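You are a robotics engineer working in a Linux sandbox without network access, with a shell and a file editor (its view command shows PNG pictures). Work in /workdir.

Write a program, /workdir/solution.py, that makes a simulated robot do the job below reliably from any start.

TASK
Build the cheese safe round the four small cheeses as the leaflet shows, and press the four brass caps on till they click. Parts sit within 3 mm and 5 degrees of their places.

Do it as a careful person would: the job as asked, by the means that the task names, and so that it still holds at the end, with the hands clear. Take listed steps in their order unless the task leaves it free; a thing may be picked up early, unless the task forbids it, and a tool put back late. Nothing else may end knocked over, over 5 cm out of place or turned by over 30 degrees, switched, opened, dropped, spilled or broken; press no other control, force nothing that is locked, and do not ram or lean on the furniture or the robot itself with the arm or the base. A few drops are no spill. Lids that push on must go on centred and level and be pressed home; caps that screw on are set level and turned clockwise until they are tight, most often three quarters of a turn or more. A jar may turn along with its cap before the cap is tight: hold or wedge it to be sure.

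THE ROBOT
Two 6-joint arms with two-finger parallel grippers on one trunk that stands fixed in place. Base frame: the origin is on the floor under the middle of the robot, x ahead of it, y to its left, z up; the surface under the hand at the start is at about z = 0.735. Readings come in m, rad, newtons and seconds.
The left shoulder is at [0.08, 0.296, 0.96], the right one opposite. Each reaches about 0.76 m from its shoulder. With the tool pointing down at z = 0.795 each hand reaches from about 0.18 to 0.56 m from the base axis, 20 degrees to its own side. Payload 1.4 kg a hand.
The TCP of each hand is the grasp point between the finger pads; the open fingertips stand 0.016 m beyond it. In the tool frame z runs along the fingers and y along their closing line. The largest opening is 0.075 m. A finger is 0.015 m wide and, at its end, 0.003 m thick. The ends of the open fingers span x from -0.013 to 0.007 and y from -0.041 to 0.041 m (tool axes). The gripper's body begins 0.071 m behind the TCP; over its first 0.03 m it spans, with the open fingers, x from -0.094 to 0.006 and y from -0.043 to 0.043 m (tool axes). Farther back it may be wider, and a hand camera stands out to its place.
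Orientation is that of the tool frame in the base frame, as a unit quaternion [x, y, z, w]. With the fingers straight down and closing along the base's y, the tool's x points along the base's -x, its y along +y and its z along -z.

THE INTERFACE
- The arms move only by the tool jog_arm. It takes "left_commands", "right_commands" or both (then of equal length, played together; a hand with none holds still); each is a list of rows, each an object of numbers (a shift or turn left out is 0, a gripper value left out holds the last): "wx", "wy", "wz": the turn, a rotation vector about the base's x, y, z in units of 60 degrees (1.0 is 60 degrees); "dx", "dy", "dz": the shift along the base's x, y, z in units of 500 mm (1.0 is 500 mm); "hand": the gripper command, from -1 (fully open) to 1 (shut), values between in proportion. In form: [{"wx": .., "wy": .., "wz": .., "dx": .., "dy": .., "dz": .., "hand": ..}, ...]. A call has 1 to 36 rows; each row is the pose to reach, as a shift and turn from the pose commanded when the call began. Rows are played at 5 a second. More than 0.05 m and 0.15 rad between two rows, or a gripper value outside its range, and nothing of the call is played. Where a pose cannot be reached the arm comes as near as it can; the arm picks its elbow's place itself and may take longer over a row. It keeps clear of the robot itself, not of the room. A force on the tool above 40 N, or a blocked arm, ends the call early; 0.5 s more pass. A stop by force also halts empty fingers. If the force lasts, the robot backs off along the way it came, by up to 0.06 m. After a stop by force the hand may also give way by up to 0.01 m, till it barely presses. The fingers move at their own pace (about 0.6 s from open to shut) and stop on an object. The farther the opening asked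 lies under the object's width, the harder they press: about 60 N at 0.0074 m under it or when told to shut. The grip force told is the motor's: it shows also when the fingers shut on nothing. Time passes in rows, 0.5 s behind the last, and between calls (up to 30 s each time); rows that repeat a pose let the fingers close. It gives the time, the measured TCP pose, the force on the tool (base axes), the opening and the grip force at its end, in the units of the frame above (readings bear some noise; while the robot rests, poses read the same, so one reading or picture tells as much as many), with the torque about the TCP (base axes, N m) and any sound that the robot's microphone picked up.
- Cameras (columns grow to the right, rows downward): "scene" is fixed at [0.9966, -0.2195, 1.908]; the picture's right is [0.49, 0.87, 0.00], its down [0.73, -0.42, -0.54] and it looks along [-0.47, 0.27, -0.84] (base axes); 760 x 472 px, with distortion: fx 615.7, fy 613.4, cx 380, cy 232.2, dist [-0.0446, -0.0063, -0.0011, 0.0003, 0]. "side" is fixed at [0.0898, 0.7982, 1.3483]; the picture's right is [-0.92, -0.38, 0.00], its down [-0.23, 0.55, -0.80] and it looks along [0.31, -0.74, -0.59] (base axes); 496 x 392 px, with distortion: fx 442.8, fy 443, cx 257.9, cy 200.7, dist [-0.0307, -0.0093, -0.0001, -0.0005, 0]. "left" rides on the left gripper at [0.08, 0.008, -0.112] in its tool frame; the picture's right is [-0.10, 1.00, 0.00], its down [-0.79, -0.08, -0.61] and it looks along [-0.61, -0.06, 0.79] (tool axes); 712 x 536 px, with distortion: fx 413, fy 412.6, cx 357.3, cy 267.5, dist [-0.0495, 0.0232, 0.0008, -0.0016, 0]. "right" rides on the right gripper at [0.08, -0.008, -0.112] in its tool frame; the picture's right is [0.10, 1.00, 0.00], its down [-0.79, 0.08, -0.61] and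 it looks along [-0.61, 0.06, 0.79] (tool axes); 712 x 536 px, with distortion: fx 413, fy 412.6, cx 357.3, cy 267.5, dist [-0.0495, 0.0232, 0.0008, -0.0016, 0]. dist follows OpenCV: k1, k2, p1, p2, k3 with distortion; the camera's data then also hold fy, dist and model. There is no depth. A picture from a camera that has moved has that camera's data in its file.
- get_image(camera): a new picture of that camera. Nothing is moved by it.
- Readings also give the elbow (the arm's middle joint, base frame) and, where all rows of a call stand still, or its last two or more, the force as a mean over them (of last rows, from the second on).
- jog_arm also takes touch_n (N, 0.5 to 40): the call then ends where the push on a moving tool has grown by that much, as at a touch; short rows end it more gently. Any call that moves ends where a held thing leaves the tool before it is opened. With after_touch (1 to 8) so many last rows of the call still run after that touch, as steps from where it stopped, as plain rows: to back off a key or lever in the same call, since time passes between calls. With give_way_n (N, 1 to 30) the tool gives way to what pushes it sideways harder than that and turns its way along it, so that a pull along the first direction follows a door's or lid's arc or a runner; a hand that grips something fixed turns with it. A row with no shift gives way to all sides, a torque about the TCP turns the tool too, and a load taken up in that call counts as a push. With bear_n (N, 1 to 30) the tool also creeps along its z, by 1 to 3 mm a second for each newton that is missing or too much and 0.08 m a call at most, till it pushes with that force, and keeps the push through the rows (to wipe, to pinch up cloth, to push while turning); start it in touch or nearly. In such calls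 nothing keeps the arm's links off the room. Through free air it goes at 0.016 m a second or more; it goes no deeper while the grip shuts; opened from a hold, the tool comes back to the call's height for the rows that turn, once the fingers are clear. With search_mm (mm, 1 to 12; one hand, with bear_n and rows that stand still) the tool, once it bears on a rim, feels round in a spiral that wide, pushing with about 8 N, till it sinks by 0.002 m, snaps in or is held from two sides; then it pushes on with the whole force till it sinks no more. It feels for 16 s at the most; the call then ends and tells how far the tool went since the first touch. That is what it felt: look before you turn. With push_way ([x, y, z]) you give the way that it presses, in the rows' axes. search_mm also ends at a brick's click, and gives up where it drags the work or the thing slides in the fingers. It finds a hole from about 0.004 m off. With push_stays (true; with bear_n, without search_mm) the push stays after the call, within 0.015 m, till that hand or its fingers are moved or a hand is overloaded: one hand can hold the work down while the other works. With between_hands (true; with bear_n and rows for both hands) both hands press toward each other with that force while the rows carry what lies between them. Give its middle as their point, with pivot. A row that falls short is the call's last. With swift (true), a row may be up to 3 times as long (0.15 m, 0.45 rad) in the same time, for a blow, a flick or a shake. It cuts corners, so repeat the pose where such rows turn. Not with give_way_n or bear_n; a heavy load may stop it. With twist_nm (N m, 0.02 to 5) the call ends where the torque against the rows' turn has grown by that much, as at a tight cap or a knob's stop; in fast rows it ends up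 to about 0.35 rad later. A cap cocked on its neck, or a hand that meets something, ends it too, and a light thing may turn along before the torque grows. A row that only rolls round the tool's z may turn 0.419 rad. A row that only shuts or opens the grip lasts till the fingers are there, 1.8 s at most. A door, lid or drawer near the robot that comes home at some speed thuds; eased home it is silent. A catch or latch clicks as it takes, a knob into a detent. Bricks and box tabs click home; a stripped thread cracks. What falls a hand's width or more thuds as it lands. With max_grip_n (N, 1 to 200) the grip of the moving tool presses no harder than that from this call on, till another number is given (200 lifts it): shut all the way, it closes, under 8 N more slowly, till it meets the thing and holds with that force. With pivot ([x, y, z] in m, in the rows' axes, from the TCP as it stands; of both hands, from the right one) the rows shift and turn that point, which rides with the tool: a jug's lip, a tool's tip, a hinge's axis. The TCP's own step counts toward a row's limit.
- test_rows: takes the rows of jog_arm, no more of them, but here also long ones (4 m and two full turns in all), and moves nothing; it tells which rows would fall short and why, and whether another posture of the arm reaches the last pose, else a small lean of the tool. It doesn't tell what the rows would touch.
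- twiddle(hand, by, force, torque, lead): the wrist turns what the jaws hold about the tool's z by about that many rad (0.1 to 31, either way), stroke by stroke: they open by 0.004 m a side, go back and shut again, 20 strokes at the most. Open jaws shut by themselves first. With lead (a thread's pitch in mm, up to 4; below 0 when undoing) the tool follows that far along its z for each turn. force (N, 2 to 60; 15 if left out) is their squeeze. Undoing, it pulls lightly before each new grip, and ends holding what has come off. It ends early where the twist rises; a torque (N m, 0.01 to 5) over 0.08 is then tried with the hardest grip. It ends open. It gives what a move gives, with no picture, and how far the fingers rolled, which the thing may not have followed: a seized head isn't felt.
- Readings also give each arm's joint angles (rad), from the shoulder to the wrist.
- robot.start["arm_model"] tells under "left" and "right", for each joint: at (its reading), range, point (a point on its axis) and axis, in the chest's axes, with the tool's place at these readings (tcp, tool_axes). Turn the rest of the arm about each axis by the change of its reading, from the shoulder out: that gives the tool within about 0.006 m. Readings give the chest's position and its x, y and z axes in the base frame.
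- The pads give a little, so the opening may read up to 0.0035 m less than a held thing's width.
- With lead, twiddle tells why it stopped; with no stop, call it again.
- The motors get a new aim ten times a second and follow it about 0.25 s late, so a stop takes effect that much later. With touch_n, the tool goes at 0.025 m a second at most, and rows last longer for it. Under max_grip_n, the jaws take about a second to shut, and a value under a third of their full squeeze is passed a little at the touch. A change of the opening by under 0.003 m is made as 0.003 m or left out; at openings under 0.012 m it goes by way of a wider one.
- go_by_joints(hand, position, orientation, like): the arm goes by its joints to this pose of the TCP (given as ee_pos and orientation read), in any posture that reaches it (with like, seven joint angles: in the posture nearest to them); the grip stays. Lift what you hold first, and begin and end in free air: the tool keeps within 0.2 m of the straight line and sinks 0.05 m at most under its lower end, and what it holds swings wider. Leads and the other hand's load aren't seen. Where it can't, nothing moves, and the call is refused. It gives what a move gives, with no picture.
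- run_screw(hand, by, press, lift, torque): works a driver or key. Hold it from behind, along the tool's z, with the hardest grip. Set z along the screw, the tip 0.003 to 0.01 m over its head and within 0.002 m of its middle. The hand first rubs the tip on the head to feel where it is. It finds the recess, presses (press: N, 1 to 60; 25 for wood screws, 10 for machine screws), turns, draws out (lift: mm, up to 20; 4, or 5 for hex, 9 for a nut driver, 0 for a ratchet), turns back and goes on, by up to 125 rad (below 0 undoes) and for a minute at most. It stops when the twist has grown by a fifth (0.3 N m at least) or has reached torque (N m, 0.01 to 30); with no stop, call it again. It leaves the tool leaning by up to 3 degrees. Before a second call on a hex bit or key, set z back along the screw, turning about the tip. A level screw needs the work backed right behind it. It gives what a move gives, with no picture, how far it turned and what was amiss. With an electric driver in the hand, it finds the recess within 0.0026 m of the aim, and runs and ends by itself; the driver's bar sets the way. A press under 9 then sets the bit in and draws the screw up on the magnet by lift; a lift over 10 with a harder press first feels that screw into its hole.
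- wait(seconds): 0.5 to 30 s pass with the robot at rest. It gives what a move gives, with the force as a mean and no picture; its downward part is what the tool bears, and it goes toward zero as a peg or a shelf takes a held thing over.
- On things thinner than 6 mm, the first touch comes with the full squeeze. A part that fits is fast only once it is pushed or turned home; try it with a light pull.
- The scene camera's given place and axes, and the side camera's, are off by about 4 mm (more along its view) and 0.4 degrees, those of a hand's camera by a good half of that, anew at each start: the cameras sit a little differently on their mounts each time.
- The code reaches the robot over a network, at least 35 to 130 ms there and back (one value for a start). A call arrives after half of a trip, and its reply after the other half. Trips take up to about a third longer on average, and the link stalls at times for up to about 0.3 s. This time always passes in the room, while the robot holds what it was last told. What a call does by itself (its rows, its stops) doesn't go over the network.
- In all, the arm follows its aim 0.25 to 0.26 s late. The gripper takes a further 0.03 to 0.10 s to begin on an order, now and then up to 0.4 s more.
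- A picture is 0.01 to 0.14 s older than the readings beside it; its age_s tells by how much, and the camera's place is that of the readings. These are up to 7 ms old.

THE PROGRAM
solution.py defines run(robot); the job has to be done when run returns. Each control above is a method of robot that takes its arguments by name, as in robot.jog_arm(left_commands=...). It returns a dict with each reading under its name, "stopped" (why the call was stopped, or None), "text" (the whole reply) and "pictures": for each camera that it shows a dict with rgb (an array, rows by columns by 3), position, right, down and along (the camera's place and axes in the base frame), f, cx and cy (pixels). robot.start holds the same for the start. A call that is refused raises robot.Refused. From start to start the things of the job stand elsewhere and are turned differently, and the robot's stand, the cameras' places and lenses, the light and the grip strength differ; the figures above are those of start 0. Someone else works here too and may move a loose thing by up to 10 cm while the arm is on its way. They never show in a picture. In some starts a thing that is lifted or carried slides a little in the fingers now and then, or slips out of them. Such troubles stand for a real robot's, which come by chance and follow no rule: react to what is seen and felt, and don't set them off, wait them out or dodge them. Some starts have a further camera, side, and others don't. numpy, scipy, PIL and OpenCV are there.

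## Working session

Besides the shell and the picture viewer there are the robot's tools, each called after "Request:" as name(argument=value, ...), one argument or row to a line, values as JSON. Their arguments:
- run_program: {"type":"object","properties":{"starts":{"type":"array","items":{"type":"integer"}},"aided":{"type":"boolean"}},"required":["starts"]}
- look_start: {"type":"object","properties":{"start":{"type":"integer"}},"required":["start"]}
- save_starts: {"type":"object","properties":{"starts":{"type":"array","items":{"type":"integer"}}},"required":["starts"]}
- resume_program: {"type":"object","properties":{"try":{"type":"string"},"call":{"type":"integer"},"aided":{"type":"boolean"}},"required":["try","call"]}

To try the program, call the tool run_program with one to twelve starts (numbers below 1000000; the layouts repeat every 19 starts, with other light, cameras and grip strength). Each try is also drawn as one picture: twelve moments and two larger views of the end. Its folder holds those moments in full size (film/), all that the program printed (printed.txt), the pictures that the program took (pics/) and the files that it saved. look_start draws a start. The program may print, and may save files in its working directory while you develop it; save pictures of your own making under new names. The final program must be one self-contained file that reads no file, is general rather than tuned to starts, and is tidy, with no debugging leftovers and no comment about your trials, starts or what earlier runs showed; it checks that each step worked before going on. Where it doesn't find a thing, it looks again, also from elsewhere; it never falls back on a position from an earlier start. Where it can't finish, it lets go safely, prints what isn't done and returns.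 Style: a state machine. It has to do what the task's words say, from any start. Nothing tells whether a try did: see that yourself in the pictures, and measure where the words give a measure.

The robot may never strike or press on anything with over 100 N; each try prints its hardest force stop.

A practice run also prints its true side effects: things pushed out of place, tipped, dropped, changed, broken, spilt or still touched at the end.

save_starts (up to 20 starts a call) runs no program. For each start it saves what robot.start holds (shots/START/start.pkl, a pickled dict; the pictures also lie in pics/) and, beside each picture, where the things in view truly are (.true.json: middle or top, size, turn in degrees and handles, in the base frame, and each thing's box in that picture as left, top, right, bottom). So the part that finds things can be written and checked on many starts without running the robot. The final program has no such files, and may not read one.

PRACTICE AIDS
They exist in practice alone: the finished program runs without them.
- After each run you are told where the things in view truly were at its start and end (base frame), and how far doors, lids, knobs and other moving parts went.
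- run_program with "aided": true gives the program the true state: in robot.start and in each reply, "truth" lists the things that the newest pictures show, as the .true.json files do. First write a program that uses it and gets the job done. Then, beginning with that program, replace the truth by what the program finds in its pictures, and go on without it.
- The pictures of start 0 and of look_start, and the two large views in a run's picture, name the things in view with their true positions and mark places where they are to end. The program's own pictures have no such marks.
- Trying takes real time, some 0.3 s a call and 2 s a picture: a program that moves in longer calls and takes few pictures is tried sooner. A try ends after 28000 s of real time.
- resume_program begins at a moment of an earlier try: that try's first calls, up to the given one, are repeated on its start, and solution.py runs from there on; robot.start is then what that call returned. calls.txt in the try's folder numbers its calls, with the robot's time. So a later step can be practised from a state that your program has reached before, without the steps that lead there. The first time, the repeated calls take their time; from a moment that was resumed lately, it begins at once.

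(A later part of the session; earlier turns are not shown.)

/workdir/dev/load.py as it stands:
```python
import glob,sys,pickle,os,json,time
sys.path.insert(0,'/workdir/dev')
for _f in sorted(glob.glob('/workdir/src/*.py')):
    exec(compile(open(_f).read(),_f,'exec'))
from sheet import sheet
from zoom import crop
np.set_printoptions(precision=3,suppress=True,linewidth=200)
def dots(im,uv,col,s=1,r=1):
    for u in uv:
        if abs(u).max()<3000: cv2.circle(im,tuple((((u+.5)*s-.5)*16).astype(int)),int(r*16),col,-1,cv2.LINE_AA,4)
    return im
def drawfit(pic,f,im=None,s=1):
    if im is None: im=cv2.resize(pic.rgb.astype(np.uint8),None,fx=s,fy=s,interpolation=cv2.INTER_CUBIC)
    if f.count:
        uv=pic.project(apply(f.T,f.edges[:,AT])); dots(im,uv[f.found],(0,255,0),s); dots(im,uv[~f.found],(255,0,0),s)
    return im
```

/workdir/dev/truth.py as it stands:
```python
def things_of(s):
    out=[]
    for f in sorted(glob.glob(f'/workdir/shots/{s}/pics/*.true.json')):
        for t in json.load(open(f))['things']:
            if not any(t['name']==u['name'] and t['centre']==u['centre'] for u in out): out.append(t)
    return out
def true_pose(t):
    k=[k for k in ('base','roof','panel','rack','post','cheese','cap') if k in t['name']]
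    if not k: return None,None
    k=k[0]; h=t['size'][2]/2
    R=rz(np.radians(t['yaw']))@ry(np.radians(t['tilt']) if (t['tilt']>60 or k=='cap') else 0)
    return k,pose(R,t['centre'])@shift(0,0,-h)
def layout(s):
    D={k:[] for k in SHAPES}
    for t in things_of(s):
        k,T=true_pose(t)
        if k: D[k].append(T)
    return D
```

```bash
cd /workdir && head -75 runs/048_start101/log.txt | grep -v "== survey" | cut -c1-130; grep -c "found cheese" runs/048_start101/log.txt; cat dev/rig.py
```

```text
[4] == overview
[8] look scene 0.1s base0 n280 s0.97 x3 d-9.3,6.2,-5.0 r0.4 | roof0 n305 s0.95 x1 d-0.3,0.3,1.9 r0.2 | rack0 n207 s0.71 x1 d-0.2,-
[8]   found holder [0.4  0.27 0.79] 1.29
[8]   found stand [0.55 0.29 0.81] 1.06
[8]   found leaflet [0.8  0.04 0.87] 1.23
[8]   found cap [ 0.53 -0.29  0.74] 1.33
[8]   found cap [ 0.57 -0.29  0.75] 1.31
[8]   found cap [ 0.7  -0.24  0.74] 1.31
[8]   found cap [ 0.63 -0.29  0.74] 1.25
[9] look side 0.1s base0 n236 s0.83 x0 d-0.5,-3.6,2.8 r0.2 | roof0 n287 s0.99 x1 d-0.6,-0.4,0.7 r0.1 | !rack0 n217 s0.61 x1 d-0.4,
[9]   found cheese [ 0.23 -0.19  0.75] 1.08
[12] look left 0.3s base0 n304 s0.96 x0 d-7.7,-4.0,-5.6 r1.4 | rack0 n209 s0.76 x2 d-0.2,0.4,0.5 r0.2 | holder0 n574 s0.77 x0 d0.3
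[15] look right 0.4s base0 n307 s0.72 x1 d-2.7,-4.0,-7.9 r2.6 | base0 n307 s0.72 x1 d-2.7,-4.0,-8.0 r2.6 | base0 n307 s0.72 x1 d-2
[15]   again cap [ 0.53 -0.29  0.74]
[15]   found cap [ 0.52 -0.29  0.74] 1.42
[17] look left 0.2s panel2 n36 s0.84 x1 d-1.6,-2.1,0.8 r0.1 | panel1 n110 s0.88 x3 d1.4,0.8,-1.2 r0.8 | panel0 n110 s0.91 x0 d0.0,
[19] look right 0.2s roof0 n156 s0.92 x2 d2.5,2.6,1.3 r0.7 | panel2 n72 s0.88 x0 d0.1,-0.1,0.8 r0.1 | panel1 n56 s0.97 x1 d0.1,-0.
[19]   again cheese [ 0.23 -0.19  0.75]
[21] look right 0.0s 
[21]   again cap [ 0.57 -0.29  0.75]
[21]   again cap [ 0.7  -0.24  0.74]
[21]   again cap [ 0.63 -0.29  0.74]
[21]   found cap [ 0.57 -0.3   0.75] 1.28
[21]   found cap [0.87 0.5  0.75] 0.99
[21]   found cap [0.87 0.51 0.75] 0.88
[23] look right 0.1s roof0 n156 s0.98 x1 d-1.2,-0.6,0.3 r0.3
[23]   again cap [ 0.57 -0.29  0.75]
[23]   found cap [ 0.63 -0.29  0.74] 1.37
[25] look left 0.0s 
[25]   again cap [0.86 0.5  0.75]
[25]   again cap [0.87 0.51 0.75]
[27] look right 0.3s !base0 n238 s0.55 x2 d-1.2,-0.6,1.5 r0.3 | !base0 n238 s0.55 x1 d-1.3,-0.6,1.5 r0.3 | !base0 n238 s0.56 x0 d-
[29] look right 0.3s !base0 n225 s0.53 x1 d-0.4,-0.1,-0.6 r0.1 | !base0 n225 s0.52 x0 d-0.5,-0.1,-0.6 r0.1 | !base0 n225 s0.53 x0 
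[29]   found cheese [0.51 0.47 0.76] 1.15
[31] look left 0.1s panel2 n53 s0.80 x1 d0.3,0.5,0.6 r0.1
[31]   again cheese [0.51 0.47 0.76]
[33] look right 0.4s base0 n240 s0.72 x1 d-0.3,0.1,0.6 r0.2 | base0 n240 s0.72 x1 d-0.4,0.2,0.7 r0.3 | base0 n240 s0.71 x0 d-0.4,0
[35] look right 0.1s base0 n191 s0.87 x3 d1.2,1.8,0.1 r0.2 | !rack0 n139 s0.15 x0 d-0.0,-0.0,-0.0 r0.0 | panel0 n49 s0.92 x0 d0.0,
[35]   found cheese [0.21 0.45 0.75] 0.99
[37] look left 0.1s panel0 n73 s0.91 x3 d1.8,3.0,-1.5 r0.4 | panel1 n57 s0.77 x1 d-0.5,-0.1,-0.6 r0.2
[37]   again cheese [0.21 0.45 0.75]
[39] look right 0.3s base0 n267 s0.77 x1 d-0.1,-0.6,0.3 r0.1 | base0 n267 s0.77 x0 d-0.1,-0.6,0.3 r0.1 | base0 n267 s0.77 x0 d-0.1
[41] look right 0.1s base0 n251 s0.93 x1 d-0.6,0.2,0.3 r0.1 | panel3 n106 s0.96 x1 d0.3,0.2,-0.1 r0.0 | !rack0 n163 s0.48 x1 d-0.1
[43] look right 0.4s base0 n219 s0.80 x1 d-0.2,-0.4,-0.2 r0.1 | base0 n218 s0.83 x0 d-0.2,-0.2,-0.3 r0.2 | base0 n219 s0.82 x0 d-0
[45] look right 0.3s base0 n239 s0.63 x0 d-0.4,0.0,0.4 r0.1 | base0 n239 s0.62 x0 d-0.4,-0.0,0.4 r0.1 | base0 n239 s0.63 x0 d-0.5,
[45]   found cap [ 0.57 -0.3   0.74] 1.54
[45]   found cap [ 0.7  -0.24  0.74] 1.44
[47] look right 0.0s 
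[47]   again cap [ 0.57 -0.3   0.74]
[47]   again cap [ 0.7  -0.24  0.74]
[47]   found cheese [ 0.5  -0.55  0.76] 0.94
[47]   found cap [ 0.7  -0.24  0.74] 1.61
[47]   found cap [ 0.57 -0.29  0.74] 1.03
[49] look right 0.0s 
[49]   again cheese [ 0.5  -0.56  0.76]
[51] look right 0.0s roof0 n79 s0.99 x0 d0.1,-0.6,0.1 r0.1
[51]   again cap [ 0.57 -0.29  0.74]
20
# development rig: loads the sources, adds logging, state files and truth helpers
exec(open('/workdir/dev/load.py').read()); exec(open('/workdir/dev/truth.py').read())
import copy
U=np.array([1e3]*3+[1/DEG]*3)
np.set_printoptions(precision=2,suppress=True,linewidth=220)
_log=open('log.txt','w') if '/runs/' in os.getcwd() or not os.getcwd().endswith('workdir') else sys.stdout
CALLS=[0]
def log(*a): print('[%d]'%CALLS[0],*a,file=_log,flush=True)
class Counted:
    def __init__(s,r,n=0): s.r=r; s.start=r.start; s.Refused=r.Refused; CALLS[0]=n; s.last=r.start
    def __getattr__(s,k):
        f=getattr(s.r,k)
        def g(**kw):
            out=f(**kw); CALLS[0]+=1; s.last=out; return out
        return g
def add_thing(cell,k,T,cov):
    th=next(t for t in cell.things if t.kind==k and not t.known); th.reset(T,cov); th.known=th.sure=True; cell.chart(); return th
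def seed_from_truth(cell):
    for t in cell.robot.start['truth']:
        k,T=true_pose(t)
        if k:
            tilt=0.05 if k in('base','roof','rack') else 1.0 if t['tilt']==0 else 12
            A=adjoint(shift(0,0,.013*(k=='cheese')))
            add_thing(cell,k,T,A@spread(np.array([.5,.5,.3]),np.array([tilt,tilt,.01 if k in('cheese','cap') else .5]))@A.T)
ALLSHAPES=[v for k,v in SHAPES.items() if k not in('bare cap','whole post')]+[c.shape for v in CLUES.values() for c in v]+[SHAPES['whole post']]
def state_of(cell):
    nodes=cell.belief.nodes; S=[]
    for n in nodes:
        d={k:(('node',nodes.index(v)) if any(v is m for m in nodes) else v) for k,v in n.__dict__.items() if k not in('belief','cell','shape','reply','members','whole','views')}
        if hasattr(n,'members'): d['members']=[nodes.index(m) for m in n.members]
        if hasattr(n,'shape'): d['shape']=ALLSHAPES.index(n.shape)
        S.append((type(n).__name__,d))
    return dict(cov=cell.belief.cov,nodes=S,cameras={k:nodes.index(v) for k,v in cell.cameras.items()},things=[nodes.index(t) for t in cell.things],call=CALLS[0],more={k:v for k,v in cell.__dict__.items() if k in('dropped','unseen','last_loss','snaps','ground')})
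def cell_from(st,robot=None):
    cell=Cell.__new__(Cell); cell.robot=robot; cell.belief=B=Belief(); cell.rng=np.random.default_rng(0); B.cov=st['cov'].copy()
    B.nodes=[globals()[c].__new__(globals()[c]) for c,d in st['nodes']]
    for n,(c,d) in zip(B.nodes,st['nodes']):
        n.belief=B
        for k,v in d.items(): setattr(n,k,B.nodes[v[1]] if isinstance(v,tuple) and len(v)==2 and isinstance(v[0],str) and v[0]=='node' else v.copy() if isinstance(v,np.ndarray) else v)
        if c=='Arm': n.cell=cell
        if c=='Thing': n.handy=d.get('handy',False); n.shape=ALLSHAPES[n.shape]
    for n in B.nodes:
        if isinstance(n,Thing): n.glances=getattr(n,'glances',0); n.fallen=getattr(n,'fallen',False); n.views=[]; n.astray=getattr(n,'astray',False); M=[B.nodes[i] for i in getattr(n,'members',[])]; n.members=[]; n.whole=None; M and n.carry(M)
        if isinstance(n,Arm) and not hasattr(n,'sent'): n.sent=n.aim
    cell.last_loss=PATCHES.mean(0); cell.snaps=0; cell.dropped=[]; cell.watched=[]; cell.ground=0.16+3*np.maximum(CHART[...,0]-.6,0)
    cell.arms={n.side:n for n in B.nodes if isinstance(n,Arm)}; cell.left,cell.right=cell.arms['left'],cell.arms['right']
    cell.cameras={k:B.nodes[i] for k,i in st['cameras'].items()}; cell.things=[B.nodes[i] for i in st['things']]
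    cell.__dict__.update(copy.deepcopy(st['more'])); cell.imagined=[]; cell.chart(); lenses(cell)
    return cell
def save(cell,name,**extra): pickle.dump(dict(state_of(cell),extra=extra),open(name,'wb'))
def name_of(cell,t): return '%s%d'%(t.kind,[u for u in cell.things if u.kind==t.kind].index(t))
_snap,_match,_study=Cell.shoot,Cell.match,Cell.study
FITS=[]
def snap(cell,cam):
    reply=cell.call('get_image',camera=cam); data=reply['pictures'][cam]; cell.pic=Picture(cam,data); cell.truth=reply.get('truth')
    if _log is not sys.stdout: save(cell,'s%04d.pkl'%CALLS[0],cam=cam,truth=cell.truth,data={k:(cv2.imencode('.png',v)[1] if k=='rgb' else v) for k,v in data.items()})
    return cell.pic
def match(cell,pic,t,more=()):
    f=_match(cell,pic,t,more); FITS.append((t,f,pose_step(inv(cell.belief.relative(cell.cameras[pic.camera],t)[0])@f.T)*U)); return f
def study(cell,pic,*wanted):
    FITS.clear(); t0=time.process_time(); seen=_study(cell,pic,*wanted); cam=pic.camera
    log('look',cam,'%.1fs'%(time.process_time()-t0),' | '.join('%s%s n%d s%.2f x%.0f d%.1f,%.1f,%.1f r%.1f'%('' if seen.get(t) else '!',name_of(cell,t),f.count,f.share,f.surprise,*d[:3],np.linalg.norm(d[3:])) for t,f,d in FITS))
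    im=cv2.resize(pic.rgb.astype(np.uint8),None,fx=1.5,fy=1.5,interpolation=cv2.INTER_CUBIC)
    for t,f in {t:f for t,f,d in FITS}.items(): drawfit(pic,f,im,1.5)
    cell.overlay=im
    if _log is not sys.stdout: cv2.imwrite('l%04d.jpg'%CALLS[0],im[:,:,::-1])
    return seen
Cell.shoot=Cell.snap=snap; Cell.match,Cell.study=match,study
def replay(path):
    st=pickle.load(open(path,'rb')); cell=cell_from(st); d=dict(st['extra']['data']); d['rgb']=cv2.imdecode(d['rgb'],1)
    class R:
        def get_image(s,camera): return {'pictures':{camera:d}}
    cell.robot=R(); return cell,st['extra']['cam']
def resume(robot,path):
    st=pickle.load(open(glob.glob('/workdir/runs/'+path)[0],'rb')); return cell_from(st,Counted(robot,st['call'])),st['extra']
note=log
def lenses(cell):
    st=pickle.load(open('/workdir/shots/0/start.pkl','rb')); cell.lenses={k:Picture(k,v) for k,v in st['pictures'].items()}
def save_builder(b,state):
    cell=b.cell; ix=lambda t: None if t is None else cell.things.index(t); P=sum(b.steps,[]) if b.steps else []
    d={k:v for k,v in b.__dict__.items() if k not in('cell','steps','move','arm','thing','how','glances','resume')}
    H=lambda h:[k for k in HANDLING if HANDLING[k] is h][0]
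    m=None if not b.move else {k:(v.side if k=='arm' else ix(v) if k=='thing' else H(v) if k=='how' else (P.index(v) if v in P else ('slot',ix(v.carrier.thing),v.local) if isinstance(v,Slot) else v and v.poses) if k=='place' else v) for k,v in b.move.__dict__.items()}
    save(cell,'b%04d.pkl'%CALLS[0],state=state.__name__,placed=[ix(p.thing) for p in P],done=[p.done for p in P],presses=[p.presses for p in P],resume=b.resume.__name__,now=(b.arm and b.arm.side,ix(b.thing),b.how and H(b.how)),move=m,rest=d)
def load_builder(robot,path):
    cell,ex=resume(robot,path); b=Builder(cell); b.__dict__.update(ex['rest']); b.steps=places(cell.known('base')[0]) if ex['placed'] else []; P=sum(b.steps or [],[])
    for p,i in zip(P,ex['placed']): p.thing=None if i is None else cell.things[i]
    for p,d in zip(P,ex.get('done',[])): p.done=d
    for p,d in zip(P,ex.get('presses',[])): p.presses=d
    if 'done' not in ex:
        for p in P:
            if p.thing: p.fill(p.thing,min(p.seats(),key=lambda T:apart(T,p.thing.T)[1]))
    b.resume=getattr(b,ex.get('resume','choose'))
    if ex['move']:
        b.move=m=Move.__new__(Move); m.__dict__.update(ex['move']); m.arm=b.arm=cell.arms[m.arm]; m.thing=b.thing=cell.things[m.thing]
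        m.place=P[m.place] if isinstance(m.place,int) else None if m.place is None else Slot(cell.things[m.place[1]],m.place[2]) if isinstance(m.place,tuple) else Station(m.place); m.how=b.how=HANDLING[m.how]
    if ex.get('now') and ex['now'][0]: b.arm,b.thing,b.how=cell.arms[ex['now'][0]],cell.things[ex['now'][1]],HANDLING[ex['now'][2]]
    return b,getattr(b,ex['state'])
def describe(b):
    m=b.move; a=["move",b.thing.kind,b.arm.side,round(m.cost,1),b.thing.T[:3,3],type(m.place).__name__,"tilt",round(lean(b.thing.T@m.grip@pose(DOWN))/DEG)]
    return a+([round(lean(b.seat()@m.hold@pose(DOWN))/DEG),b.seat()[:3,3],m.grip[:3,3]/MM,m.short] if m.place else ['STROKE',m.way*1e3,'bank',np.arcsin((b.thing.T@m.grip)[2,1])/DEG])
def true_error(b):
    "error of the estimated part against its carrier, in the seat's axes (aided runs)"
    tr=getattr(b.cell,'truth',None); t=b.thing; base=b.cell.known('base')[0]
    if not tr: return ''
    B=[u for u in tr if 'base' in u['name']]; M=[u for u in tr if t.kind in u['name']]
    if not B or not M: return ''
    Bt=true_pose(B[0])[1]; Bt=min(Bt@about_z(4),key=lambda T:apart(T,base.T)[1]); E=Bt@inv(base.T)@t.T; u=min(M,key=lambda u:np.linalg.norm(u['centre']-E[:3,3]))
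    d=(apply(E,(0,0,u['size'][2]/2))-u['centre'])@(Bt@inv(base.T)@b.seat())[:3,:3]/MM
    if np.linalg.norm(d)>40: return ''
    return 'ERR %.1f %.1f %.1f yaw %.1f tilt %.1f/%.1f'%(*d,wrap(heading(E[:3,0])-u['yaw']*DEG,np.pi/2)/DEG*(t.kind not in('cheese','cap')),lean(E)/DEG,u['tilt'])
def drive(b,state,stop=lambda b,s:False,most=8,steps=MOST_STEPS):
    for _ in range(steps):
        save_builder(b,state); log('==',state.__name__)
        if stop(b,state): return
        try: state=state()
        except Trouble as e:
            log('TROUBLE',e); print('T',CALLS[0],str(e)[:60]); b.mishaps+=1; b.retries+=1; state=b.recover
        b.weary=b.mishaps>=most
        if state is None or b.weary and not (b.arm and b.arm.held) or b.mishaps>most+8: break
    log('== end'); b.finish()
def compare(cell,n):
    D=layout(n%19); out=[]; B=cell.known('base')
    for k,c in KIT.items():
        K=cell.known(k)
        if len(K)<c: out.append('MISS %s x%d'%(k,c-len(K)))
        out+=['UNSURE '+k for t in K if not t.sure]
        for T in D.get(k,[]):
            if not K: continue
            m=SHAPES[k].middle; t=min(K,key=lambda t:np.linalg.norm(apply(t.T,m)-apply(T,m))); d=apply(t.T,m)-apply(T,m)
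            if B: d-=(B[0].T[:3,3]-D['base'][0][:3,3])*[1,1,0]
            e=np.linalg.norm(d)*1000
            a=np.degrees(np.arccos(np.clip(t.T[:3,2]@T[:3,2],-1,1))) if k=='cap' else abs(lean(t.T)/DEG-[u['tilt'] for u in things_of(n%19) if 'cheese' in u['name'] and np.linalg.norm(u['centre']-apply(T,m))<.005][0]) if k=='cheese' else abs(wrap(heading(t.T[:3,0])-heading(T[:3,0]),np.pi if k in('rack','panel') else np.pi/2))/DEG
            if e>5 or a>(8 if k in('cap','cheese') else 2): out.append('%s e%.0f a%.0f'%(k,e,a))
    return out
def which(cell):
    B=cell.known('base')[0].T[:2,3]; R=cell.known('roof')[0].T[:2,3]
    return min(range(19),key=lambda n:np.linalg.norm(layout(n)['base'][0][:2,3]-B)+np.linalg.norm(layout(n)['roof'][0][:2,3]-R))
_call=Cell.call
def spy(cell,control,**kw):
    r=_call(cell,control,**kw); cell.last_truth=r.get('truth')
    if r.get('heard'): log('HEARD',r['heard'])
    return r
Cell.call=spy
```

```bash
cd /workdir && cat src/60_arm.py
```

```text
# ---------------------------------------------------------------- moving an arm

class Trouble(Exception):
    """A step did not go as it should."""


class NoWay(Trouble):
    """A move could not be planned; nothing has moved."""


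DOWN = np.diag([-1.0, 1.0, -1.0])
STIFFNESS = np.array([80.0, 80, 80, 10, 10, 10])        # N m per rad
LOADS = {"roof": 2.8, "rack": 0.9, "panel": 0.8, "cheese": 0.55, "post": 0.55, "cap": 0.3}      # N
SHAKE = np.array([0.6, 1.2, -1.2, 1, 1, 1]) * DEG
DRAG = np.array([0.1, 0.15]) * DEG      # how far shoulder and elbow trail as they lift, for each N m that they bear


def tool_pose(p, head=0.0, tilt=0.0):
    """The tool at p, its back towards the heading head, and its fingers tilted that way from straight down."""
    return pose(rz(head) @ ry(-tilt) @ DOWN, p)


def way_off(T):
    """The way in which open jaws come off a part: up, as far as that leads between them, else back along the fingers."""
    y, z = T[..., :3, 1], T[..., :3, 2]
    return unit(UP - y * y[..., 2:] - 2 * z * y[..., 2:] ** 2)


def shares(A, B, way, turn):
    """Equal steps from one pose to another, none longer than a way and a turn."""
    count = int(max(np.array(apart(A, B)) / (way, turn))) + 1
    return np.arange(1, count + 1) / count


class Arm(Chain):
    def __init__(self, cell, side):
        self.cell, self.side, self.held = cell, side, None
        self.claims = []            # postures that the other arm has to leave free
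        self.signs = np.array([1, 1, 1, 1, 1, 1]) if side == "right" else np.array([-1, 1, 1, 1, -1, -1])
        super().__init__(cell.belief, side, self.joint_reading(cell.robot.start))
        self.read(cell.robot.start)
        self.lose_aim()
        self.trim = np.array([0, -0.08, -0.14, 0.11, 0, 0]) * DEG

    def joint_reading(self, reply):
        return (np.array(reply[self.side + "_joint angles"])[[0, 1, 3, 4, 5, 6]] - [0, 0, 0, 0, np.pi / 2, 0]) * self.signs

    def read(self, reply, asked=None):
        """Takes in a reply; joint angles and tool pose are noisy each in its way, so both are used."""
        q = self.joint_reading(reply)
        F = self.unfold(self.drawn, q)
        told = pose(Rotation.from_quat(reply[self.side + "_orientation"]).as_matrix(), reply[self.side + "_ee_pos"])
        J = np.array([adjoint(inv(F[-1]) @ F[j])[:, 3 + JOINT_AXES[j]] for j in range(6)]).T
        noise = spread(0.15, 0.045) / (0.04 * DEG) ** 2
        self.advance(q + J.T @ np.linalg.solve(J @ J.T + noise, pose_step(inv(F[-1]) @ told)), asked)
        self.opening, self.squeeze = reply[self.side + "_opening"], reply[self.side + "_grasp_force"]
        self.force = np.array(reply.get(self.side + "_mean force") or reply[self.side + "_wrist_force"])

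    def lose_aim(self):
        """The aim is where the tool should be, and the pose sent differs from it by what the load takes.
        At the start and after a stop, both are only guessed."""
        self.aim = self.sent = self.reported(self.q)
        self.aim_known = False

    def bearing(self, T):
        """The command under which the soft joints hold the tool at T, with its load."""
        if not self.held:
            return T
        q = self.joints_for_reported(T)
        middle = apply(self.frames(q)[-1] @ self.held.local, self.held.shape.middle)
        return self.reported(self.pushing(q, middle, LOADS[self.held.kind] * UP))

    def play(self, aims, opening=None, **options):
        """Sends reported tool poses as rows and lets the arm come to rest."""
        poses = [self.bearing(T) for T in aims]
        poses = [between(A, B, share) for A, B in zip([self.sent] + poses, poses) for share in shares(A, B, 0.049, 0.148)] + poses[-1:] * 2
        for first in range(0, len(poses), 36):
            part = poses[first:first + 36]
            steps = [np.r_[(T - self.sent)[:3, 3] / 0.5, rotvec(T[:3, :3] @ self.sent[:3, :3].T) / (60 * DEG)] for T in part]
            rows = [dict(zip(("dx", "dy", "dz", "wx", "wy", "wz"), map(float, s))) for s in steps]
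            for row in rows if opening is not None else ():
                row["hand"] = float(np.clip(1 - 2 * opening / WIDEST, -1, 1))
            reply = self.cell.call("jog_arm", **{self.side + "_commands": rows}, **options)
            stopped = reply["stopped"] or next((f"{key}: {reply[key]}" for key in reply if "out of reach" in key), None)
            self.aim, self.sent = aims[-1], part[-1]
            self.read(reply, None if stopped else self.joints_for_reported(np.array(part)))
            if stopped:
                self.lose_aim()
                raise Trouble(stopped)

    def set_aim(self):
        """In free air: makes the commanded pose a known one again, if the robot lets it."""
        T = self.reported(self.q)
        with contextlib.suppress(Trouble):
            self.read(self.cell.call("go_by_joints", hand=self.side, position=T[:3, 3].tolist(),
                                     orientation=Rotation.from_matrix(T[:3, :3]).as_quat().tolist()))
            self.aim, self.sent, self.aim_known = T, T, True

    def grip(self, opening, force=200):
        self.play([self.aim], opening, max_grip_n=force)

    # -- room to move

    def balls(self, F, opening, held=True):
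        """Hand, arm and load as balls, for link frames F."""
        parts = [placed(F[-1], hand_balls(round(opening / MM))), self.limb_balls(F)]
        if held and self.held:
            parts.append(placed(F[-1] @ self.held.local, self.held.shape.balls))
        return np.concatenate(parts, -2)

    @staticmethod
    def limb_balls(F):
        return np.concatenate([placed(F[k], balls) for k, balls in LIMB_BALLS], -2)

    @staticmethod
    def fist(F, opening):
        """A few large balls round the hand and its camera."""
        tip = opening / MM / 2
        return placed(F[-1], np.array([(-4, tip, 0, 18), (-4, -tip, 0, 18), (-25, 0, -40, 45), (-44, 30, -70, 52), (-44, -30, -70, 52),
                                       (-44, 0, -130, 42), (30, 0, -118, 25), (85, 0, -119, 32)]) * MM)

    def bulk(self, F, opening):
        """A few large balls round the arm, to keep the two arms apart."""
        parts = [self.fist(F, opening), self.limb_balls(F)]
        if self.held:
            parts.append(placed(F[-1] @ self.held.local, self.held.shape.balls[::9] + (0, 0, 0, 0.01)))
        return np.concatenate(parts, -2)

    def room(self, q, opening=None, held=True, ignore=(), far=0.04):
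        """The least gap to everything else, for each row of joint readings."""
        F, opening, other = self.frames(q), self.opening if opening is None else opening, self.other
        balls = self.balls(F, opening, held)
        gap = clearance(balls, self.cell.obstacles(ignore), far)
        gap = np.minimum(gap, (balls[..., 2] - balls[..., 3] - self.cell.floor(balls)).min(1))
        if other not in ignore:
            mine, others = self.bulk(F, opening), other.bulk(other.frames(np.array([other.q, *other.claims])), other.opening).reshape(-1, 4)
            apart_by = np.linalg.norm(mine[:, :, None, :3] - others[:, :3], axis=-1) - mine[..., 3:] - others[:, 3]
            gap = np.minimum(gap, apart_by.min((1, 2)) - 0.008)
        return np.minimum(gap, self.room_to_self(self.fist(F, opening)))

    def room_to_self(self, balls):
        """Keeps the hand off the trunk, the shelf that the arms stand on, and its own shoulder."""
        P = balls[..., :3]
        shelf = np.linalg.norm(np.maximum(P[..., ::2] - (0.163, 0.86), 0), axis=-1)
        shoulder = np.linalg.norm(P - self.root, axis=-1) - 0.09
        return (np.minimum(np.minimum(shelf, shoulder), P[..., 0] - 0.115) - balls[..., 3]).min(1)

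    # -- paths

    def stride(self, a, b):
        """About how far the hand goes between two postures."""
        return (np.abs(a - b) * [0.5, 0.5, 0.4, 0.25, 0.2, 0.12]).sum(-1)

    def ways_out(self, q, margin):
        """From a tight spot: ways up, back along the fingers or aside, each as far as needed to gain room."""
        T, gap, steps = self.frames(q)[-1], self.room(q[None])[0], np.arange(1, 15)[:, None] * 0.012
        directions = [UP, unit(UP - T[:3, 2]), -T[:3, 2]] + [unit((np.cos(a), np.sin(a), 0.4)) for a in np.arange(8) * np.pi / 4]
        lines = list(self.joints_for(moved(T, steps * np.array(directions)[:, None]), 2)[0]) if gap < margin else []
        ways = [(gap, [q])]
        for line in lines and [lines[0], self.nodded(q, np.zeros(3), -steps), *lines[1:]]:
            gaps = self.room(line)
            good = np.cumprod((self.spare(line) > min(0.02, self.spare(q) - 0.01)) & (gaps > gap - 0.003)) > 0
            if good.any():
                last = np.argmax(np.minimum(gaps[good], margin + 0.004))
                ways.append((gaps[last], [q, *line[:last + 1]]))
            if len(ways) > 3 and max(gap for gap, _ in ways) > 0.012:
                break
        enough = min(max(gap for gap, _ in ways) - 0.004, 0.01)
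        return [way for gap, way in ways if gap > enough]

    def path_to(self, goal, margin):
        """A path, as legs of postures, that keeps the margin or nearly as much as its ends have; or None."""
        if self.room(goal[None])[0] < -0.003:
            return None
        exits = [self.ways_out(q, margin) for q in (self.q, goal)]
        mouths = np.array([way[-1] for ways in exits for way in ways])
        spots, gaps = self.frames(mouths)[-1][:, :3, 3], self.room(mouths)

        def free(q):
            away = np.linalg.norm(self.frames(q)[-1][:, None, :3, 3] - spots, axis=-1)
            need = gaps - 0.002 + 0.25 * np.maximum(away - 0.01, 0) + np.clip(0.5 * (away - 0.02), 0, np.maximum(-gaps, 0))
            return self.room(q) > np.minimum(need.min(1), margin)

        def joined(a, b):
            line = np.linspace(a, b, int(self.stride(a, b) / 0.015) + 3)[1:-1]
            return free(line[len(line) // 8::max(1, len(line) // 4)]).all() and free(line).all()

        def legs(out, corners, back):
            return [leg for leg in (out[1:], *([q] for q in corners), [back[-1]], back[-2::-1]) if leg]

        for out, back in itertools.product(*exits):
            if joined(out[-1], back[-1]):
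                return legs(out, [], back)
        trees = [[(way, [way[-1]]) for way in ways] for ways in exits]
        for width in (0.15, 0.25, 0.35, 0.5, 0.5, 0.7):
            share = self.cell.rng.uniform(-0.1, 1.1, (150, 1))
            via = self.q + share * (goal - self.q) + self.cell.rng.normal(size=(150, 6)) * width * [0.6, 1, 1, 1, 0.6, 0.6]
            via = np.clip(via, LOWEST + (0.1, 0.1, 0.42, 0.1, 0.25, 0.1), HIGHEST - (0.1, 0.1, 0.1, 0.1, 0.25, 0.1))
            via = via[free(via)]
            for q in via[np.argsort(self.stride(via, self.q) + self.stride(via, goal))][:20]:
                links = []
                for tree, ways in zip(trees, exits):
                    near = tree[:len(ways)] + sorted(tree[len(ways):], key=lambda node: self.stride(node[1][-1], q))[:2]
                    links.append(next((node for node in near if joined(node[1][-1], q)), None))
                    if links[-1]:
                        tree.append((links[-1][0], links[-1][1] + [q]))
                if all(links):
                    (out, ahead), (back, behind) = links
                    return legs(out, ahead[1:] + [q] + behind[:0:-1], back)
        return None

    def rest(self, insist=True):
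        """Gets out of the other arm's way and out of the cameras' sight. If that one bars the way, it goes first."""
        s = 1 if self.side == "left" else -1
        goal = self.joints_for(tool_pose((0.29, 0.46 * s, 1.06), 0.6 * s, 0.2))[0]
        try:
            if self.stride(self.q, goal) > 0.03:
                self.travel(goal, False)
        except NoWay:
            if not insist or self.other.claims:
                raise
            self.other.rest(False)
            self.travel(goal, False)

    def travel(self, goal, first=True):
        """Goes round everything to a posture, aiming high for the joints' drag. If it comes first, the other arm makes way."""
        if not self.aim_known and self.room(self.q[None])[0] > 0.012:
            self.set_aim()
        way, first = np.linspace(self.q, goal, 12), first and not self.other.held
        if first and (self.room(way) < np.minimum(self.room(way, ignore=[self.other]), 0.035)).any():
            self.other.rest()
        legs = self.path_to(goal, 0.022)
        if not legs and first:
            self.other.rest()
        legs = legs or self.path_to(goal, 0.014)
        if not legs:
            raise NoWay("no free path")
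        start, aims = self.joints_for_reported(self.aim), []
        for leg in legs:
            for corner in leg:
                T = self.reported(np.linspace(start, corner, 12))
                steps = np.array([apart(A, B) for A, B in zip(T, T[1:])]).max(0) * 11
                rows = int(1.35 * max(steps[0] / 0.044, steps[1] / 0.135, np.abs(corner - start).max() / 0.17)) + 1 + (len(leg) == 1)
                t = np.linspace(0, 1, rows + 1)[1:, None]
                aims += list(start + (corner - start) * (0.3 * t + 0.7 * t * t * (3 - 2 * t)))
                start = corner
            aims += aims[-1:]
        aims = np.array(aims)
        aims[:-1, 1:3] -= DRAG * self.strain(aims[:-1])[:, :2]
        self.play(list(self.reported(aims)))

    # -- fine moves

    def steer(self, *corners, step=0.015):
        """Commands one posture after the other, in rows of at most this step."""
        start, aims = self.joints_for_reported(self.aim), []
        for corner in corners:
            way, turn = apart(self.reported(start), self.reported(corner))
            rows = int(max(way / step, turn / (6 * step))) + 1
            aims += list(self.reported(np.linspace(start, corner, rows + 1)[1:]))
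            start = corner
        self.play(aims)

    def line(self, T, step=0.015):
        """Takes the tool straight to a true pose."""
        start = self.frames(self.joints_for_reported(self.aim))[-1]
        way, turn = apart(start, T)
        rows = int(max(way / step, turn / (5 * step))) + 1
        q, spare = self.joints_for(np.array([between(start, T, (k + 1) / rows) for k in range(rows)]))
        if spare.min() < min(-0.08, spare[0] - 0.01) or spare[-1] < -0.12:
            raise NoWay("out of reach")
        self.steer(*q, step=0.022)

    def withdraw(self, way):
        """Takes the hand up and away. If the arm is too short for that, an empty hand backs along its fingers, or the shoulder lifts."""
        T, step = self.T, 0.008 if self.held else 0.015
        for direction in (UP,) if self.held else (way_off(T), unit(UP - T[:3, 2]), -T[:3, 2]):
            with contextlib.suppress(NoWay):
                return self.line(moved(T, way * direction), step)
        return self.steer(self.nodded(self.q, np.zeros(3), -way), step=step)

    def levers(self, q, point):
        """How a point that rides with the tool (given in the room) moves with each joint."""
        F = self.frames(q)
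        return np.array([np.cross(F[j][:3, JOINT_AXES[j]], point - F[j][:3, 3]) for j in range(6)]).T

    def pushing(self, q, point, force):
        """The command under which the soft joints, held at q, push with this force at a point."""
        return q + self.levers(q, point).T @ force / STIFFNESS

    def above(self, T, height):
        """The posture for a tool pose raised by some height. Where the arm is too short for that, the shoulder does the rest."""
        heights = np.linspace(height, 0, 8)
        q, spare = self.joints_for(moved(T, heights[:, None] * UP))
        if spare.max() <= 0:
            raise NoWay("out of reach")
        k = np.argmax(spare > min(0.1, 0.7 * spare.max()))
        return self.nodded(q[k], np.zeros(3), heights[k] - height)

    def settle(self, T, point, within, tries=4, shake=1.0):
        """Brings the tool to T, judged sideways at a point in its axes. A fading shake frees the joints of friction."""
        goal = self.joints_for(T)[0]
        for _ in range(tries):
            self.steer(*[goal + self.trim + a * shake * SHAKE for a in (0.6, -0.5, 0.4, -0.3, 0.2, 0)], step=0.03)
            self.trim = np.clip(self.trim + 0.3 * (goal - self.q), -0.4 * DEG, 0.4 * DEG)
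            miss = apply(self.T, point) - apply(T, point)
            if np.linalg.norm(miss[:2]) < within:
                break
        return miss

    def jiggle(self, q, shake):
        """Commands a posture and shakes about it, so that the joints and a load in touch don't stick."""
        self.steer(q, *[q + a * shake * SHAKE for a in (1, -1, 1, -1, 0)], step=0.0055)

    def nodded(self, q, point, drop):
        """The posture in which the shoulder alone has taken a point of the tool's axes lower by drop.
        The other joints stay stuck in their friction, so this move keeps to its line."""
        lever = self.levers(q, apply(self.frames(q)[-1], point))[2, 1]
        return q + np.eye(6)[1] * -drop / lever
```

```bash
cd /workdir && cat src/75_plan.py; sed -n 225,240p runs/047_start101/calls.txt | cut -c1-150
```

```text
# ---------------------------------------------------------------- the places in the safe

class Place:
    """Where one part belongs: a pose on a thing that is there before it."""

    fall = 0.016            # a fall this deep counts as much as a tight grip

    def __init__(self, kind, carrier, at, turn=0.0):
        self.kind, self.carrier, self.thing, self.done, self.presses = kind, carrier, None, False, 0
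        self.local = pose(rz(turn), np.array(at) * MM)
        self.turns = about_z({"panel": 2, "cheese": 24, "cap": 24}.get(kind, 4))
        self.entry = {"rack": RECESS, "cheese": 3, "post": SHOULDER, "panel": POST_TOP - SHOULDER, "roof": 23, "cap": 11}[kind] * MM
        self.proud = 0.006 * (kind == "cap")        # how high it may stand until it is pressed on
        self.shorts = np.array({"panel": (0, 8, 16, 24, 32, 48), "cap": (0, 5)}.get(kind, (0,))) * MM
        self.near = 0.034 if kind == "panel" else 0.014                 # how high above its entry it is clear of the safe
        self.slack = {"panel": 0.056, "cap": 0.010}.get(kind, 0.004)    # from how high it goes down by itself

    @property
    def open(self):
        """Whether there is still work to do here. A cap that won't click after some presses is left as it is."""
        return not self.done and self.presses < 5

    def holds(self, thing):
        """Whether a part is in this place or over it, if only askew."""
        return np.linalg.norm((thing.T - self.seats()[0])[:2, 3]) < 0.025

    def suits(self, offset):
        """Whether a part that is off the seat by this much sits in it."""
        tilt, sideways = np.linalg.norm(offset[3:5]), np.linalg.norm(offset[:2])
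        return sideways < 2.8 * MM and offset[2] < self.proud + 2.2 * MM and tilt < {"cheese": 4.5, "cap": 12}.get(self.kind, 2.2) * DEG

    def fill(self, thing, seat):
        self.thing, thing.home, self.done, base = thing, True, self.kind != "cap", self.carrier.thing
        if self.kind in ("post", "panel"):
            thing.reset(inv(base.T) @ seat, spread(0.3, 0.3), base)
            base.carry(base.members + [thing])

    def empty(self):
        self.carrier.thing.carry([t for t in self.carrier.thing.members if t is not self.thing])
        self.thing.home, self.thing, self.done = False, None, False

    def seats(self):
        """The poses in which the part is right. It first meets the safe by entry above them, and may be let go by shorts above."""
        T = self.carrier.thing.T if self.carrier.thing else self.carrier.seats()[0]
        return T @ self.local @ self.turns


class Slot(Place):
    """Where a post or a panel stood at first, and can be put back."""

    def __init__(self, row, local):
        super().__init__(ROWS[row.kind][0], SimpleNamespace(thing=row), local[:3, 3] / MM, heading(local[:3, 0]))
        self.entry, self.shorts, self.near, self.slack = row.shape.high[2] - local[2, 3], np.zeros(1), 0.014, 0.005

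    def fill(self, thing, seat):
        thing.reset(inv(self.carrier.thing.T) @ seat, spread(0.7, 0.6), self.carrier.thing)


def free_slots(cell, thing):
    slots = [Slot(row, local) for row in cell.known(*ROWS) for local in ROWS[row.kind][1] if ROWS[row.kind][0] == thing.kind]
    others = [t for t in cell.known(thing.kind) if t is not thing]
    return [slot for slot in slots if all(apart(slot.seats()[0], t.T)[0] > 0.03 for t in others)]


class Station:
    """Free spots on the table, where a part is put down to be taken anew."""

    entry, shorts, fall = 0.0, np.array([1, 4, 7]) * MM, 0.003

    def __init__(self, poses):
        self.poses = poses

    def seats(self):
        return self.poses


def yard(base, *things):
    """Spots on the bare table: under and between things that lie on it, and from them to the base."""
    feet = np.vstack([base.middle] + [apply(t.T, (t.shape.high - 0.015) * np.c_[CORNERS, np.zeros(4)]) for t in things])
    sides, grid = ConvexHull(feet[:, :2]).equations, spots(np.arange(0.24, 0.7, 0.02), np.arange(-0.5, 0.5, 0.02), TABLE)
    return grid[(grid[:, :2] @ sides[:, :2].T + sides[:, 2]).max(1) < 0]


def places(base):
    """All places, step by step as the leaflet has them."""
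    ground = SimpleNamespace(thing=base)
    rack = Place("rack", ground, (0, 0, BASE_TOP - RECESS))
    cheeses = [Place("cheese", rack, (*RING * c, DECK)) for c in CORNERS]
    posts = [Place("post", ground, (*SOCKET * c, BASE_TOP - SHOULDER)) for c in CORNERS]
    panels = [Place("panel", ground, (*SOCKET * (CORNERS[k - 1] + CORNERS[k]) / 2, BASE_TOP), (k + 1) * np.pi / 2)
              for k in range(4)]
    eaves = BASE_TOP - SHOULDER + POST_TOP
    roof = Place("roof", ground, (0, 0, eaves))
    caps = [Place("cap", ground, (*SOCKET * c, eaves + PLATE + 1)) for c in CORNERS]
    return [[rack], cheeses, posts, panels, [roof], caps]


# ---------------------------------------------------------------- choosing a hand and a grip
# A grip is the tool's pose in the axes of a part. Its hold is that pose once the jaws have squared the part.

HOVER, STROKE = 0.028, 0.045


class Handling:
    """How one kind of part is gripped; lengths come in mm."""

    def __init__(self, width, force, spare, lift, choices):
        self.width, self.force = width * MM, force
        self.wide, self.ajar = (width + 2 * spare) * MM, (width + 9) * MM       # the opening before and after the hold
        self.lift = lift * MM                                                   # straight up from where it stood
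        self.grips, self.holds, self.costs = map(np.array, zip(*choices))


def upright_grips(turns, spots, tilts):
    for turn, (x, z, cost), tilt in itertools.product(about_z(turns), spots, tilts):
        grip = turn @ tool_pose((x * MM, 0, z * MM), 0, tilt * DEG)
        yield grip, grip, cost + (tilt / 45) ** 2


def lying_cap_grips(yaws, banks):
    """Across the cap or end to end, with the fingertips just off the table. The jaws may be askew to it, and banked."""
    tips = hand_balls(34)[hand_balls(34)[:, 2] > 0]
    for yaw, bank, tilt in itertools.product(yaws, banks, range(-40, 66, 5)):
        square = 90 * round(yaw / 90)
        T = pose(rx(bank * DEG) @ ry(-tilt * DEG) @ DOWN, (0, 0, 0.009)) @ shift(0, 0, -0.009)
        low = placed(T, tips)
        T = moved(T, UP * max(0, 0.002 - (low[:, 2] - low[:, 3]).min()))
        held = T @ shift(0, apply(inv(T), (0, 0, 0.009))[1], 0)
        frames = [inv(LYING["cap"]) @ pose(rz(a * DEG), (0.001 if square % 180 else -0.002, 0, 0)) for a in (yaw, square)]
        if square % 180 == 0 or bank == 0 and abs(yaw - square) <= 10:
            yield frames[0] @ T, frames[1] @ held, (tilt / 60) ** 2 + (bank / 18) ** 2 + abs(yaw - square) / 20 + square % 180 / 90


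def lying_cheese_grips(tilts):
    """Across a cheese that lies on its side. Either face may become its top."""
    for yaw, tilt, flip in itertools.product((0, np.pi), tilts, (np.eye(4), pose(rx(np.pi), (0, 0, 0.026)))):
        grip = inv(LYING["cheese"]) @ tool_pose((0, 0, 0.0205), yaw, tilt * DEG) @ shift(0, 0, -0.011)
        yield grip, flip @ grip, (tilt / 60) ** 2


def turning_grips():
    """For a post that lies and only has to be turned round on the table."""
    for (grip, _, cost), roll in itertools.product(upright_grips(1, ALONG_POST, range(50, 131, 20)), about_z(2)):
        yield grip @ roll, grip @ roll, cost - (lean(grip @ pose(DOWN)) / 45 / DEG) ** 2 + 4 * grip[2, 2] ** 2


def raking_grips():
    """For a thing at the origin: the fingers lie over it, and their tips reach down beyond it."""
    tips = hand_balls(12)[hand_balls(12)[:, 2] > 0.012]
    for tilt, roll, short in itertools.product(range(20, 73, 4), range(-90, 91, 30), (0, 0.01, 0.02)):
        T = tool_pose((0, 0, 0), 0, tilt * DEG) @ pose(rz(roll * DEG))
        ends = placed(T, tips)
        low = ends[ends[:, 2] < ends[:, 2].min() + 0.005]
        for grip in about_z(24) @ moved(T, (0.02 - short - low[:, 0].mean(), -low[:, 1].mean(), 0.008 + short / 5 - low[:, 2].min())):
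            yield grip, grip, (tilt / 40) ** 2 + abs(roll) / 120 + short / 0.004


ALONG_POST = [(x, z, abs(z - 85) / 60 - x / 14) for x in (0, -7) for z in range(40, 116, 15)]
HANDLING = {
    "rack": Handling(14, 60, 10, 35, upright_grips(24, [(0, 38, 0), (0, 43, 0.4)], range(-20, 66, 7))),
    "cheese": Handling(40.5, 2, 8, 35, [*upright_grips(24, [(0, 24, 0)], range(-30, 55, 7)),
                                        *upright_grips(36, [(-6, 25, 1)], range(38, 55, 4))]),
    "lying cheese": Handling(40.5, 2, 8, 35, lying_cheese_grips(range(-54, 55, 3))),
    "post": Handling(22, 60, 9, 40, [*upright_grips(4, [(0, 105, 0), (0, 90, 0)], range(-20, 81, 10)),
                                     *upright_grips(4, [(0, 72, 0.1), (0, 55, 0.4)], range(30, 81, 10))]),
    "panel": Handling(12, 60, 10, 35, upright_grips(2, [(x, 107, abs(x) / 30) for x in range(-40, 41, 20)], range(-30, 81, 10))),
    "roof": Handling(26, 60, 10, 35, upright_grips(24, [(0, 41, 0)], range(-20, 51, 10))),
    "cap": Handling(18, 60, 8, 35, upright_grips(24, [(0, 21, 0)], range(-20, 51, 10))),
    "lying cap": Handling(18, 60, 8, 35, lying_cap_grips((0, 180), (-12, 0, 12))),
    "awkward cap": Handling(18, 7, 9, 35, lying_cap_grips([a + b for a in range(0, 360, 90) for b in range(-20, 21, 10)], (-12, 0, 12))),
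    "fallen post": Handling(22, 60, 8, 45, upright_grips(4, ALONG_POST, range(-20, 91, 10))),
    "awkward post": Handling(22, 60, 8, 45, turning_grips()),
    "fallen panel": Handling(12, 60, 6, 45, [*upright_grips(2, [(x, 107, abs(x) / 30) for x in range(-45, 46, 15)], range(-60, 81, 10)),
                                             *upright_grips(2, [(-56, z, 1.5) for z in range(45, 106, 12)], range(20, 91, 10))]),
    "far cap": Handling(12, 60, 0, 35, raking_grips()),
}


def handling(kind, T, roughly=False):
    """How to grip a part that lies at T; roughly, if it only has to get to another spot on the table."""
    if kind in LYING and lean(T) > 1:
        return HANDLING["awkward cap" if roughly and kind == "cap" else "lying " + kind]
    if kind in FALLEN and lean(T) > 0.15:
        return HANDLING["awkward post" if roughly and kind == "post" else "fallen " + kind]
    return HANDLING[kind]


def awkwardness(arm, T, opening, ignore=(), need=1.5 * MM):
    """For tool poses: nought if easy, more near the joints' limits and near things, infinite if impossible."""
    q, spare = arm.joints_for(T, 2)
    cost, ok = np.full(len(T), np.inf), spare > 0.05 * (need > 0)
    if ok.any():
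        gap = arm.room(q[ok], opening, False, (arm.other, *ignore), 0.025)
        tight = (np.clip(0.01 - gap, 0, 1) / 0.007) ** 2 + (0.025 - gap) * 15
        cost[ok] = np.where(gap > need, tight, np.inf) + (np.clip(0.35 - spare[ok], 0, 1) / 0.2) ** 2 + 0.1 * q[ok, 4] ** 2
    return cost


def along(arm, T, ways, opening, ignore, cost, need=1.5 * MM):
    """The mean awkwardness of tool poses that are moved in each of some ways, added to a cost."""
    cost = np.zeros(T.shape[:-2]) + cost
    for way in ways:
        ok = np.isfinite(cost)
        if ok.any():
            cost[ok] += awkwardness(arm, moved(T, way)[ok], opening, ignore, need) / len(ways)
    return cost


def cost_to_take(arm, thing, how, T, ks=slice(None)):
    """For a part at each of the poses T, the cost of taking it with each grip."""
    T = T[..., None, :, :] @ how.grips[ks]
    return along(arm, T, (0, way_off(T) * (how.lift + 0.015), UP * how.lift * 0.7), how.wide, [thing], how.costs[ks])


def cost_to_put(arm, thing, how, place, holds, bias=0.0):
    """For each hold: the cost of the easiest seat, which one that is, and how far above it the hand lets go.
    Before the thing is in the hand, there has to be some room to spare."""
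    seats, (hover, need) = place.seats(), (0.006, -MM) if arm.held else (HOVER, 1.5 * MM)
    T, tilt = seats[:, None] @ holds, lean(seats[0] @ holds @ pose(DOWN))
    ways = UP * (place.entry + hover), UP * max(place.entry, place.shorts[-1])
    above = along(arm, T, ways, how.ajar, [thing], bias + 0.3 * tilt ** 2, need)
    cost = np.vstack([along(arm, T, [UP * short], how.ajar, [thing], above, need) + short / place.fall for short in place.shorts])
    best = cost.argmin(0)
    return cost.min(0), best % len(seats), place.shorts[best // len(seats)]


def easiest(cost, count):
    return np.argsort(cost)[:min(count, np.isfinite(cost).sum())]


class Move:
    """The easiest way to take one of some things to a place; with some whim, another good one."""

    def __init__(self, cell, things, place, bias=0.0, whim=0.0):
        self.cost, self.place = np.inf, place
        for thing, arm in itertools.product(things, cell.arms.values()):
            how = handling(thing.kind, thing.T, isinstance(place, Station))
            take = cost_to_take(arm, thing, how, thing.T) + cell.rng.uniform(0, whim, len(how.grips))
            ks = easiest(take, 100)
            if len(ks):
                put, turns, shorts = cost_to_put(arm, thing, how, place, how.holds[ks], bias)
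                k = np.argmin(take[ks] + put)
                if take[ks[k]] + put[k] < self.cost:
                    self.cost, self.thing, self.arm, self.how = take[ks[k]] + put[k], thing, arm, how
                    self.grip, self.hold, self.turn, self.short = how.grips[ks[k]], how.holds[ks[k]], turns[k], shorts[k]

    def revise(self, places):
        """Picks a seat for the thing as it now lies in the fingers, rather the one that it had. Tells whether there is any."""
        options = []
        for place in (place for place in places if len(place.seats())):
            other = (np.arange(len(place.seats())) != self.turn) | (place is not self.place)
            put = cost_to_put(self.arm, self.thing, self.how, place, inv(self.thing.local)[None], 1.5 * other[:, None])
            options.append((*(each[0] for each in put), place))
        cost, *choice = min(options, key=lambda option: option[0], default=[np.inf])
        if np.isfinite(cost):
            self.turn, self.short, self.place = choice
        return bool(np.isfinite(cost))


class Stroke:
    """The easiest way to rake a cap that no grip can take towards an arm's shoulder."""

    def __init__(self, cell, thing, whim):
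        self.cost, self.place, self.thing, self.how = np.inf, None, thing, HANDLING["far cap"]
        T = moved(self.how.grips, (*thing.middle[:2], TABLE))
        ways = -T[:, :3, 2] * (1, 1, 0) / np.linalg.norm(T[:, :2, 2], axis=1)[:, None]
        for arm in cell.arms.values():
            cost = self.how.costs + 8 * (1 - ways @ unit((arm.root - thing.middle) * (1, 1, 0))) + cell.rng.uniform(0, whim, len(T))
            cost = along(arm, T, (0, UP * 0.025, UP * 0.05), self.how.wide, [thing], cost)
            cost = along(arm, moved(T, STROKE * ways), (0, UP * 0.04), self.how.wide, [thing], cost)
            k = cost.argmin()
            if cost[k] < self.cost:
                self.cost, self.arm, self.grip, self.way = cost[k], arm, inv(thing.T) @ T[k], STROKE * ways[k]


def can_take(cell, thing):
    how = handling(thing.kind, thing.T, True)
    return min(cost_to_take(arm, thing, how, thing.T).min() for arm in cell.arms.values()) < 6


def free_poses(cell, thing, yard, rest=np.eye(4)):
    """Poses on some free spots of the yard, for a thing that rests in a certain way."""
    obstacles, half = cell.obstacles([thing]), np.abs(rest[:2, :3] @ (thing.shape.high - thing.shape.low)) / 2
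    free = yard[clearance(np.c_[yard + UP * 0.005, 0 * yard[:, 0]][:, None], obstacles, 0.2) > half.min() + 0.017]
    free = free[cell.rng.permutation(len(free))[:80 if thing.kind in FALLEN else 40]]
    poses = (pose(None, free)[:, None] @ about_z(18) @ moved(rest, -apply(rest, thing.shape.middle) * (1, 1, 0))).reshape(-1, 4, 4)
    return poses[clearance(placed(poses, thing.shape.balls[::3]), obstacles) > 0.012] if len(poses) else poses


def detour(cell, thing, steps, yard):
    """The move to a free spot in the yard from which a thing gets best to a free place in the last of these steps."""
    rest = FALLEN[thing.kind].rest if thing.fallen else LYING[thing.kind] if lean(thing.T) > 1 else np.eye(4)
    poses = free_poses(cell, thing, yard, rest)
    how, onward = handling(thing.kind, rest), np.full(len(poses), np.inf)
    goals = [place for place in steps[-1] if not place.thing] + free_slots(cell, thing)
    for arm in cell.arms.values():
        with cell.when_filled(steps[:-1]):
            put = np.min([cost_to_put(arm, thing, how, goal, how.holds)[0] for goal in goals], 0)
        ks = easiest(np.where((rest @ how.grips)[:, 2, 2] < -0.3, put + how.costs, np.inf), 14)
        with cell.when_filled(steps[:-1] if thing.fallen else steps):
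            if len(ks):
                onward = np.minimum(onward, (cost_to_take(arm, thing, how, poses, ks) + put[ks]).min(1))
    best = easiest(onward, 60)
    return Move(cell, [thing] if len(best) else [], Station(poses[best]), onward[best, None])
225 507.9 s get_image
226 513.4 s jog_arm
227 513.5 s get_image
228 514.0 s get_image
229 519.4 s jog_arm
230 519.5 s get_image
231 520.0 s get_image
232 522.4 s jog_arm
233 522.5 s get_image
234 522.8 s get_image
235 525.0 s jog_arm
236 528.0 s jog_arm
237 529.6 s jog_arm
238 529.8 s get_image
239 530.1 s get_image
240 535.5 s jog_arm
```

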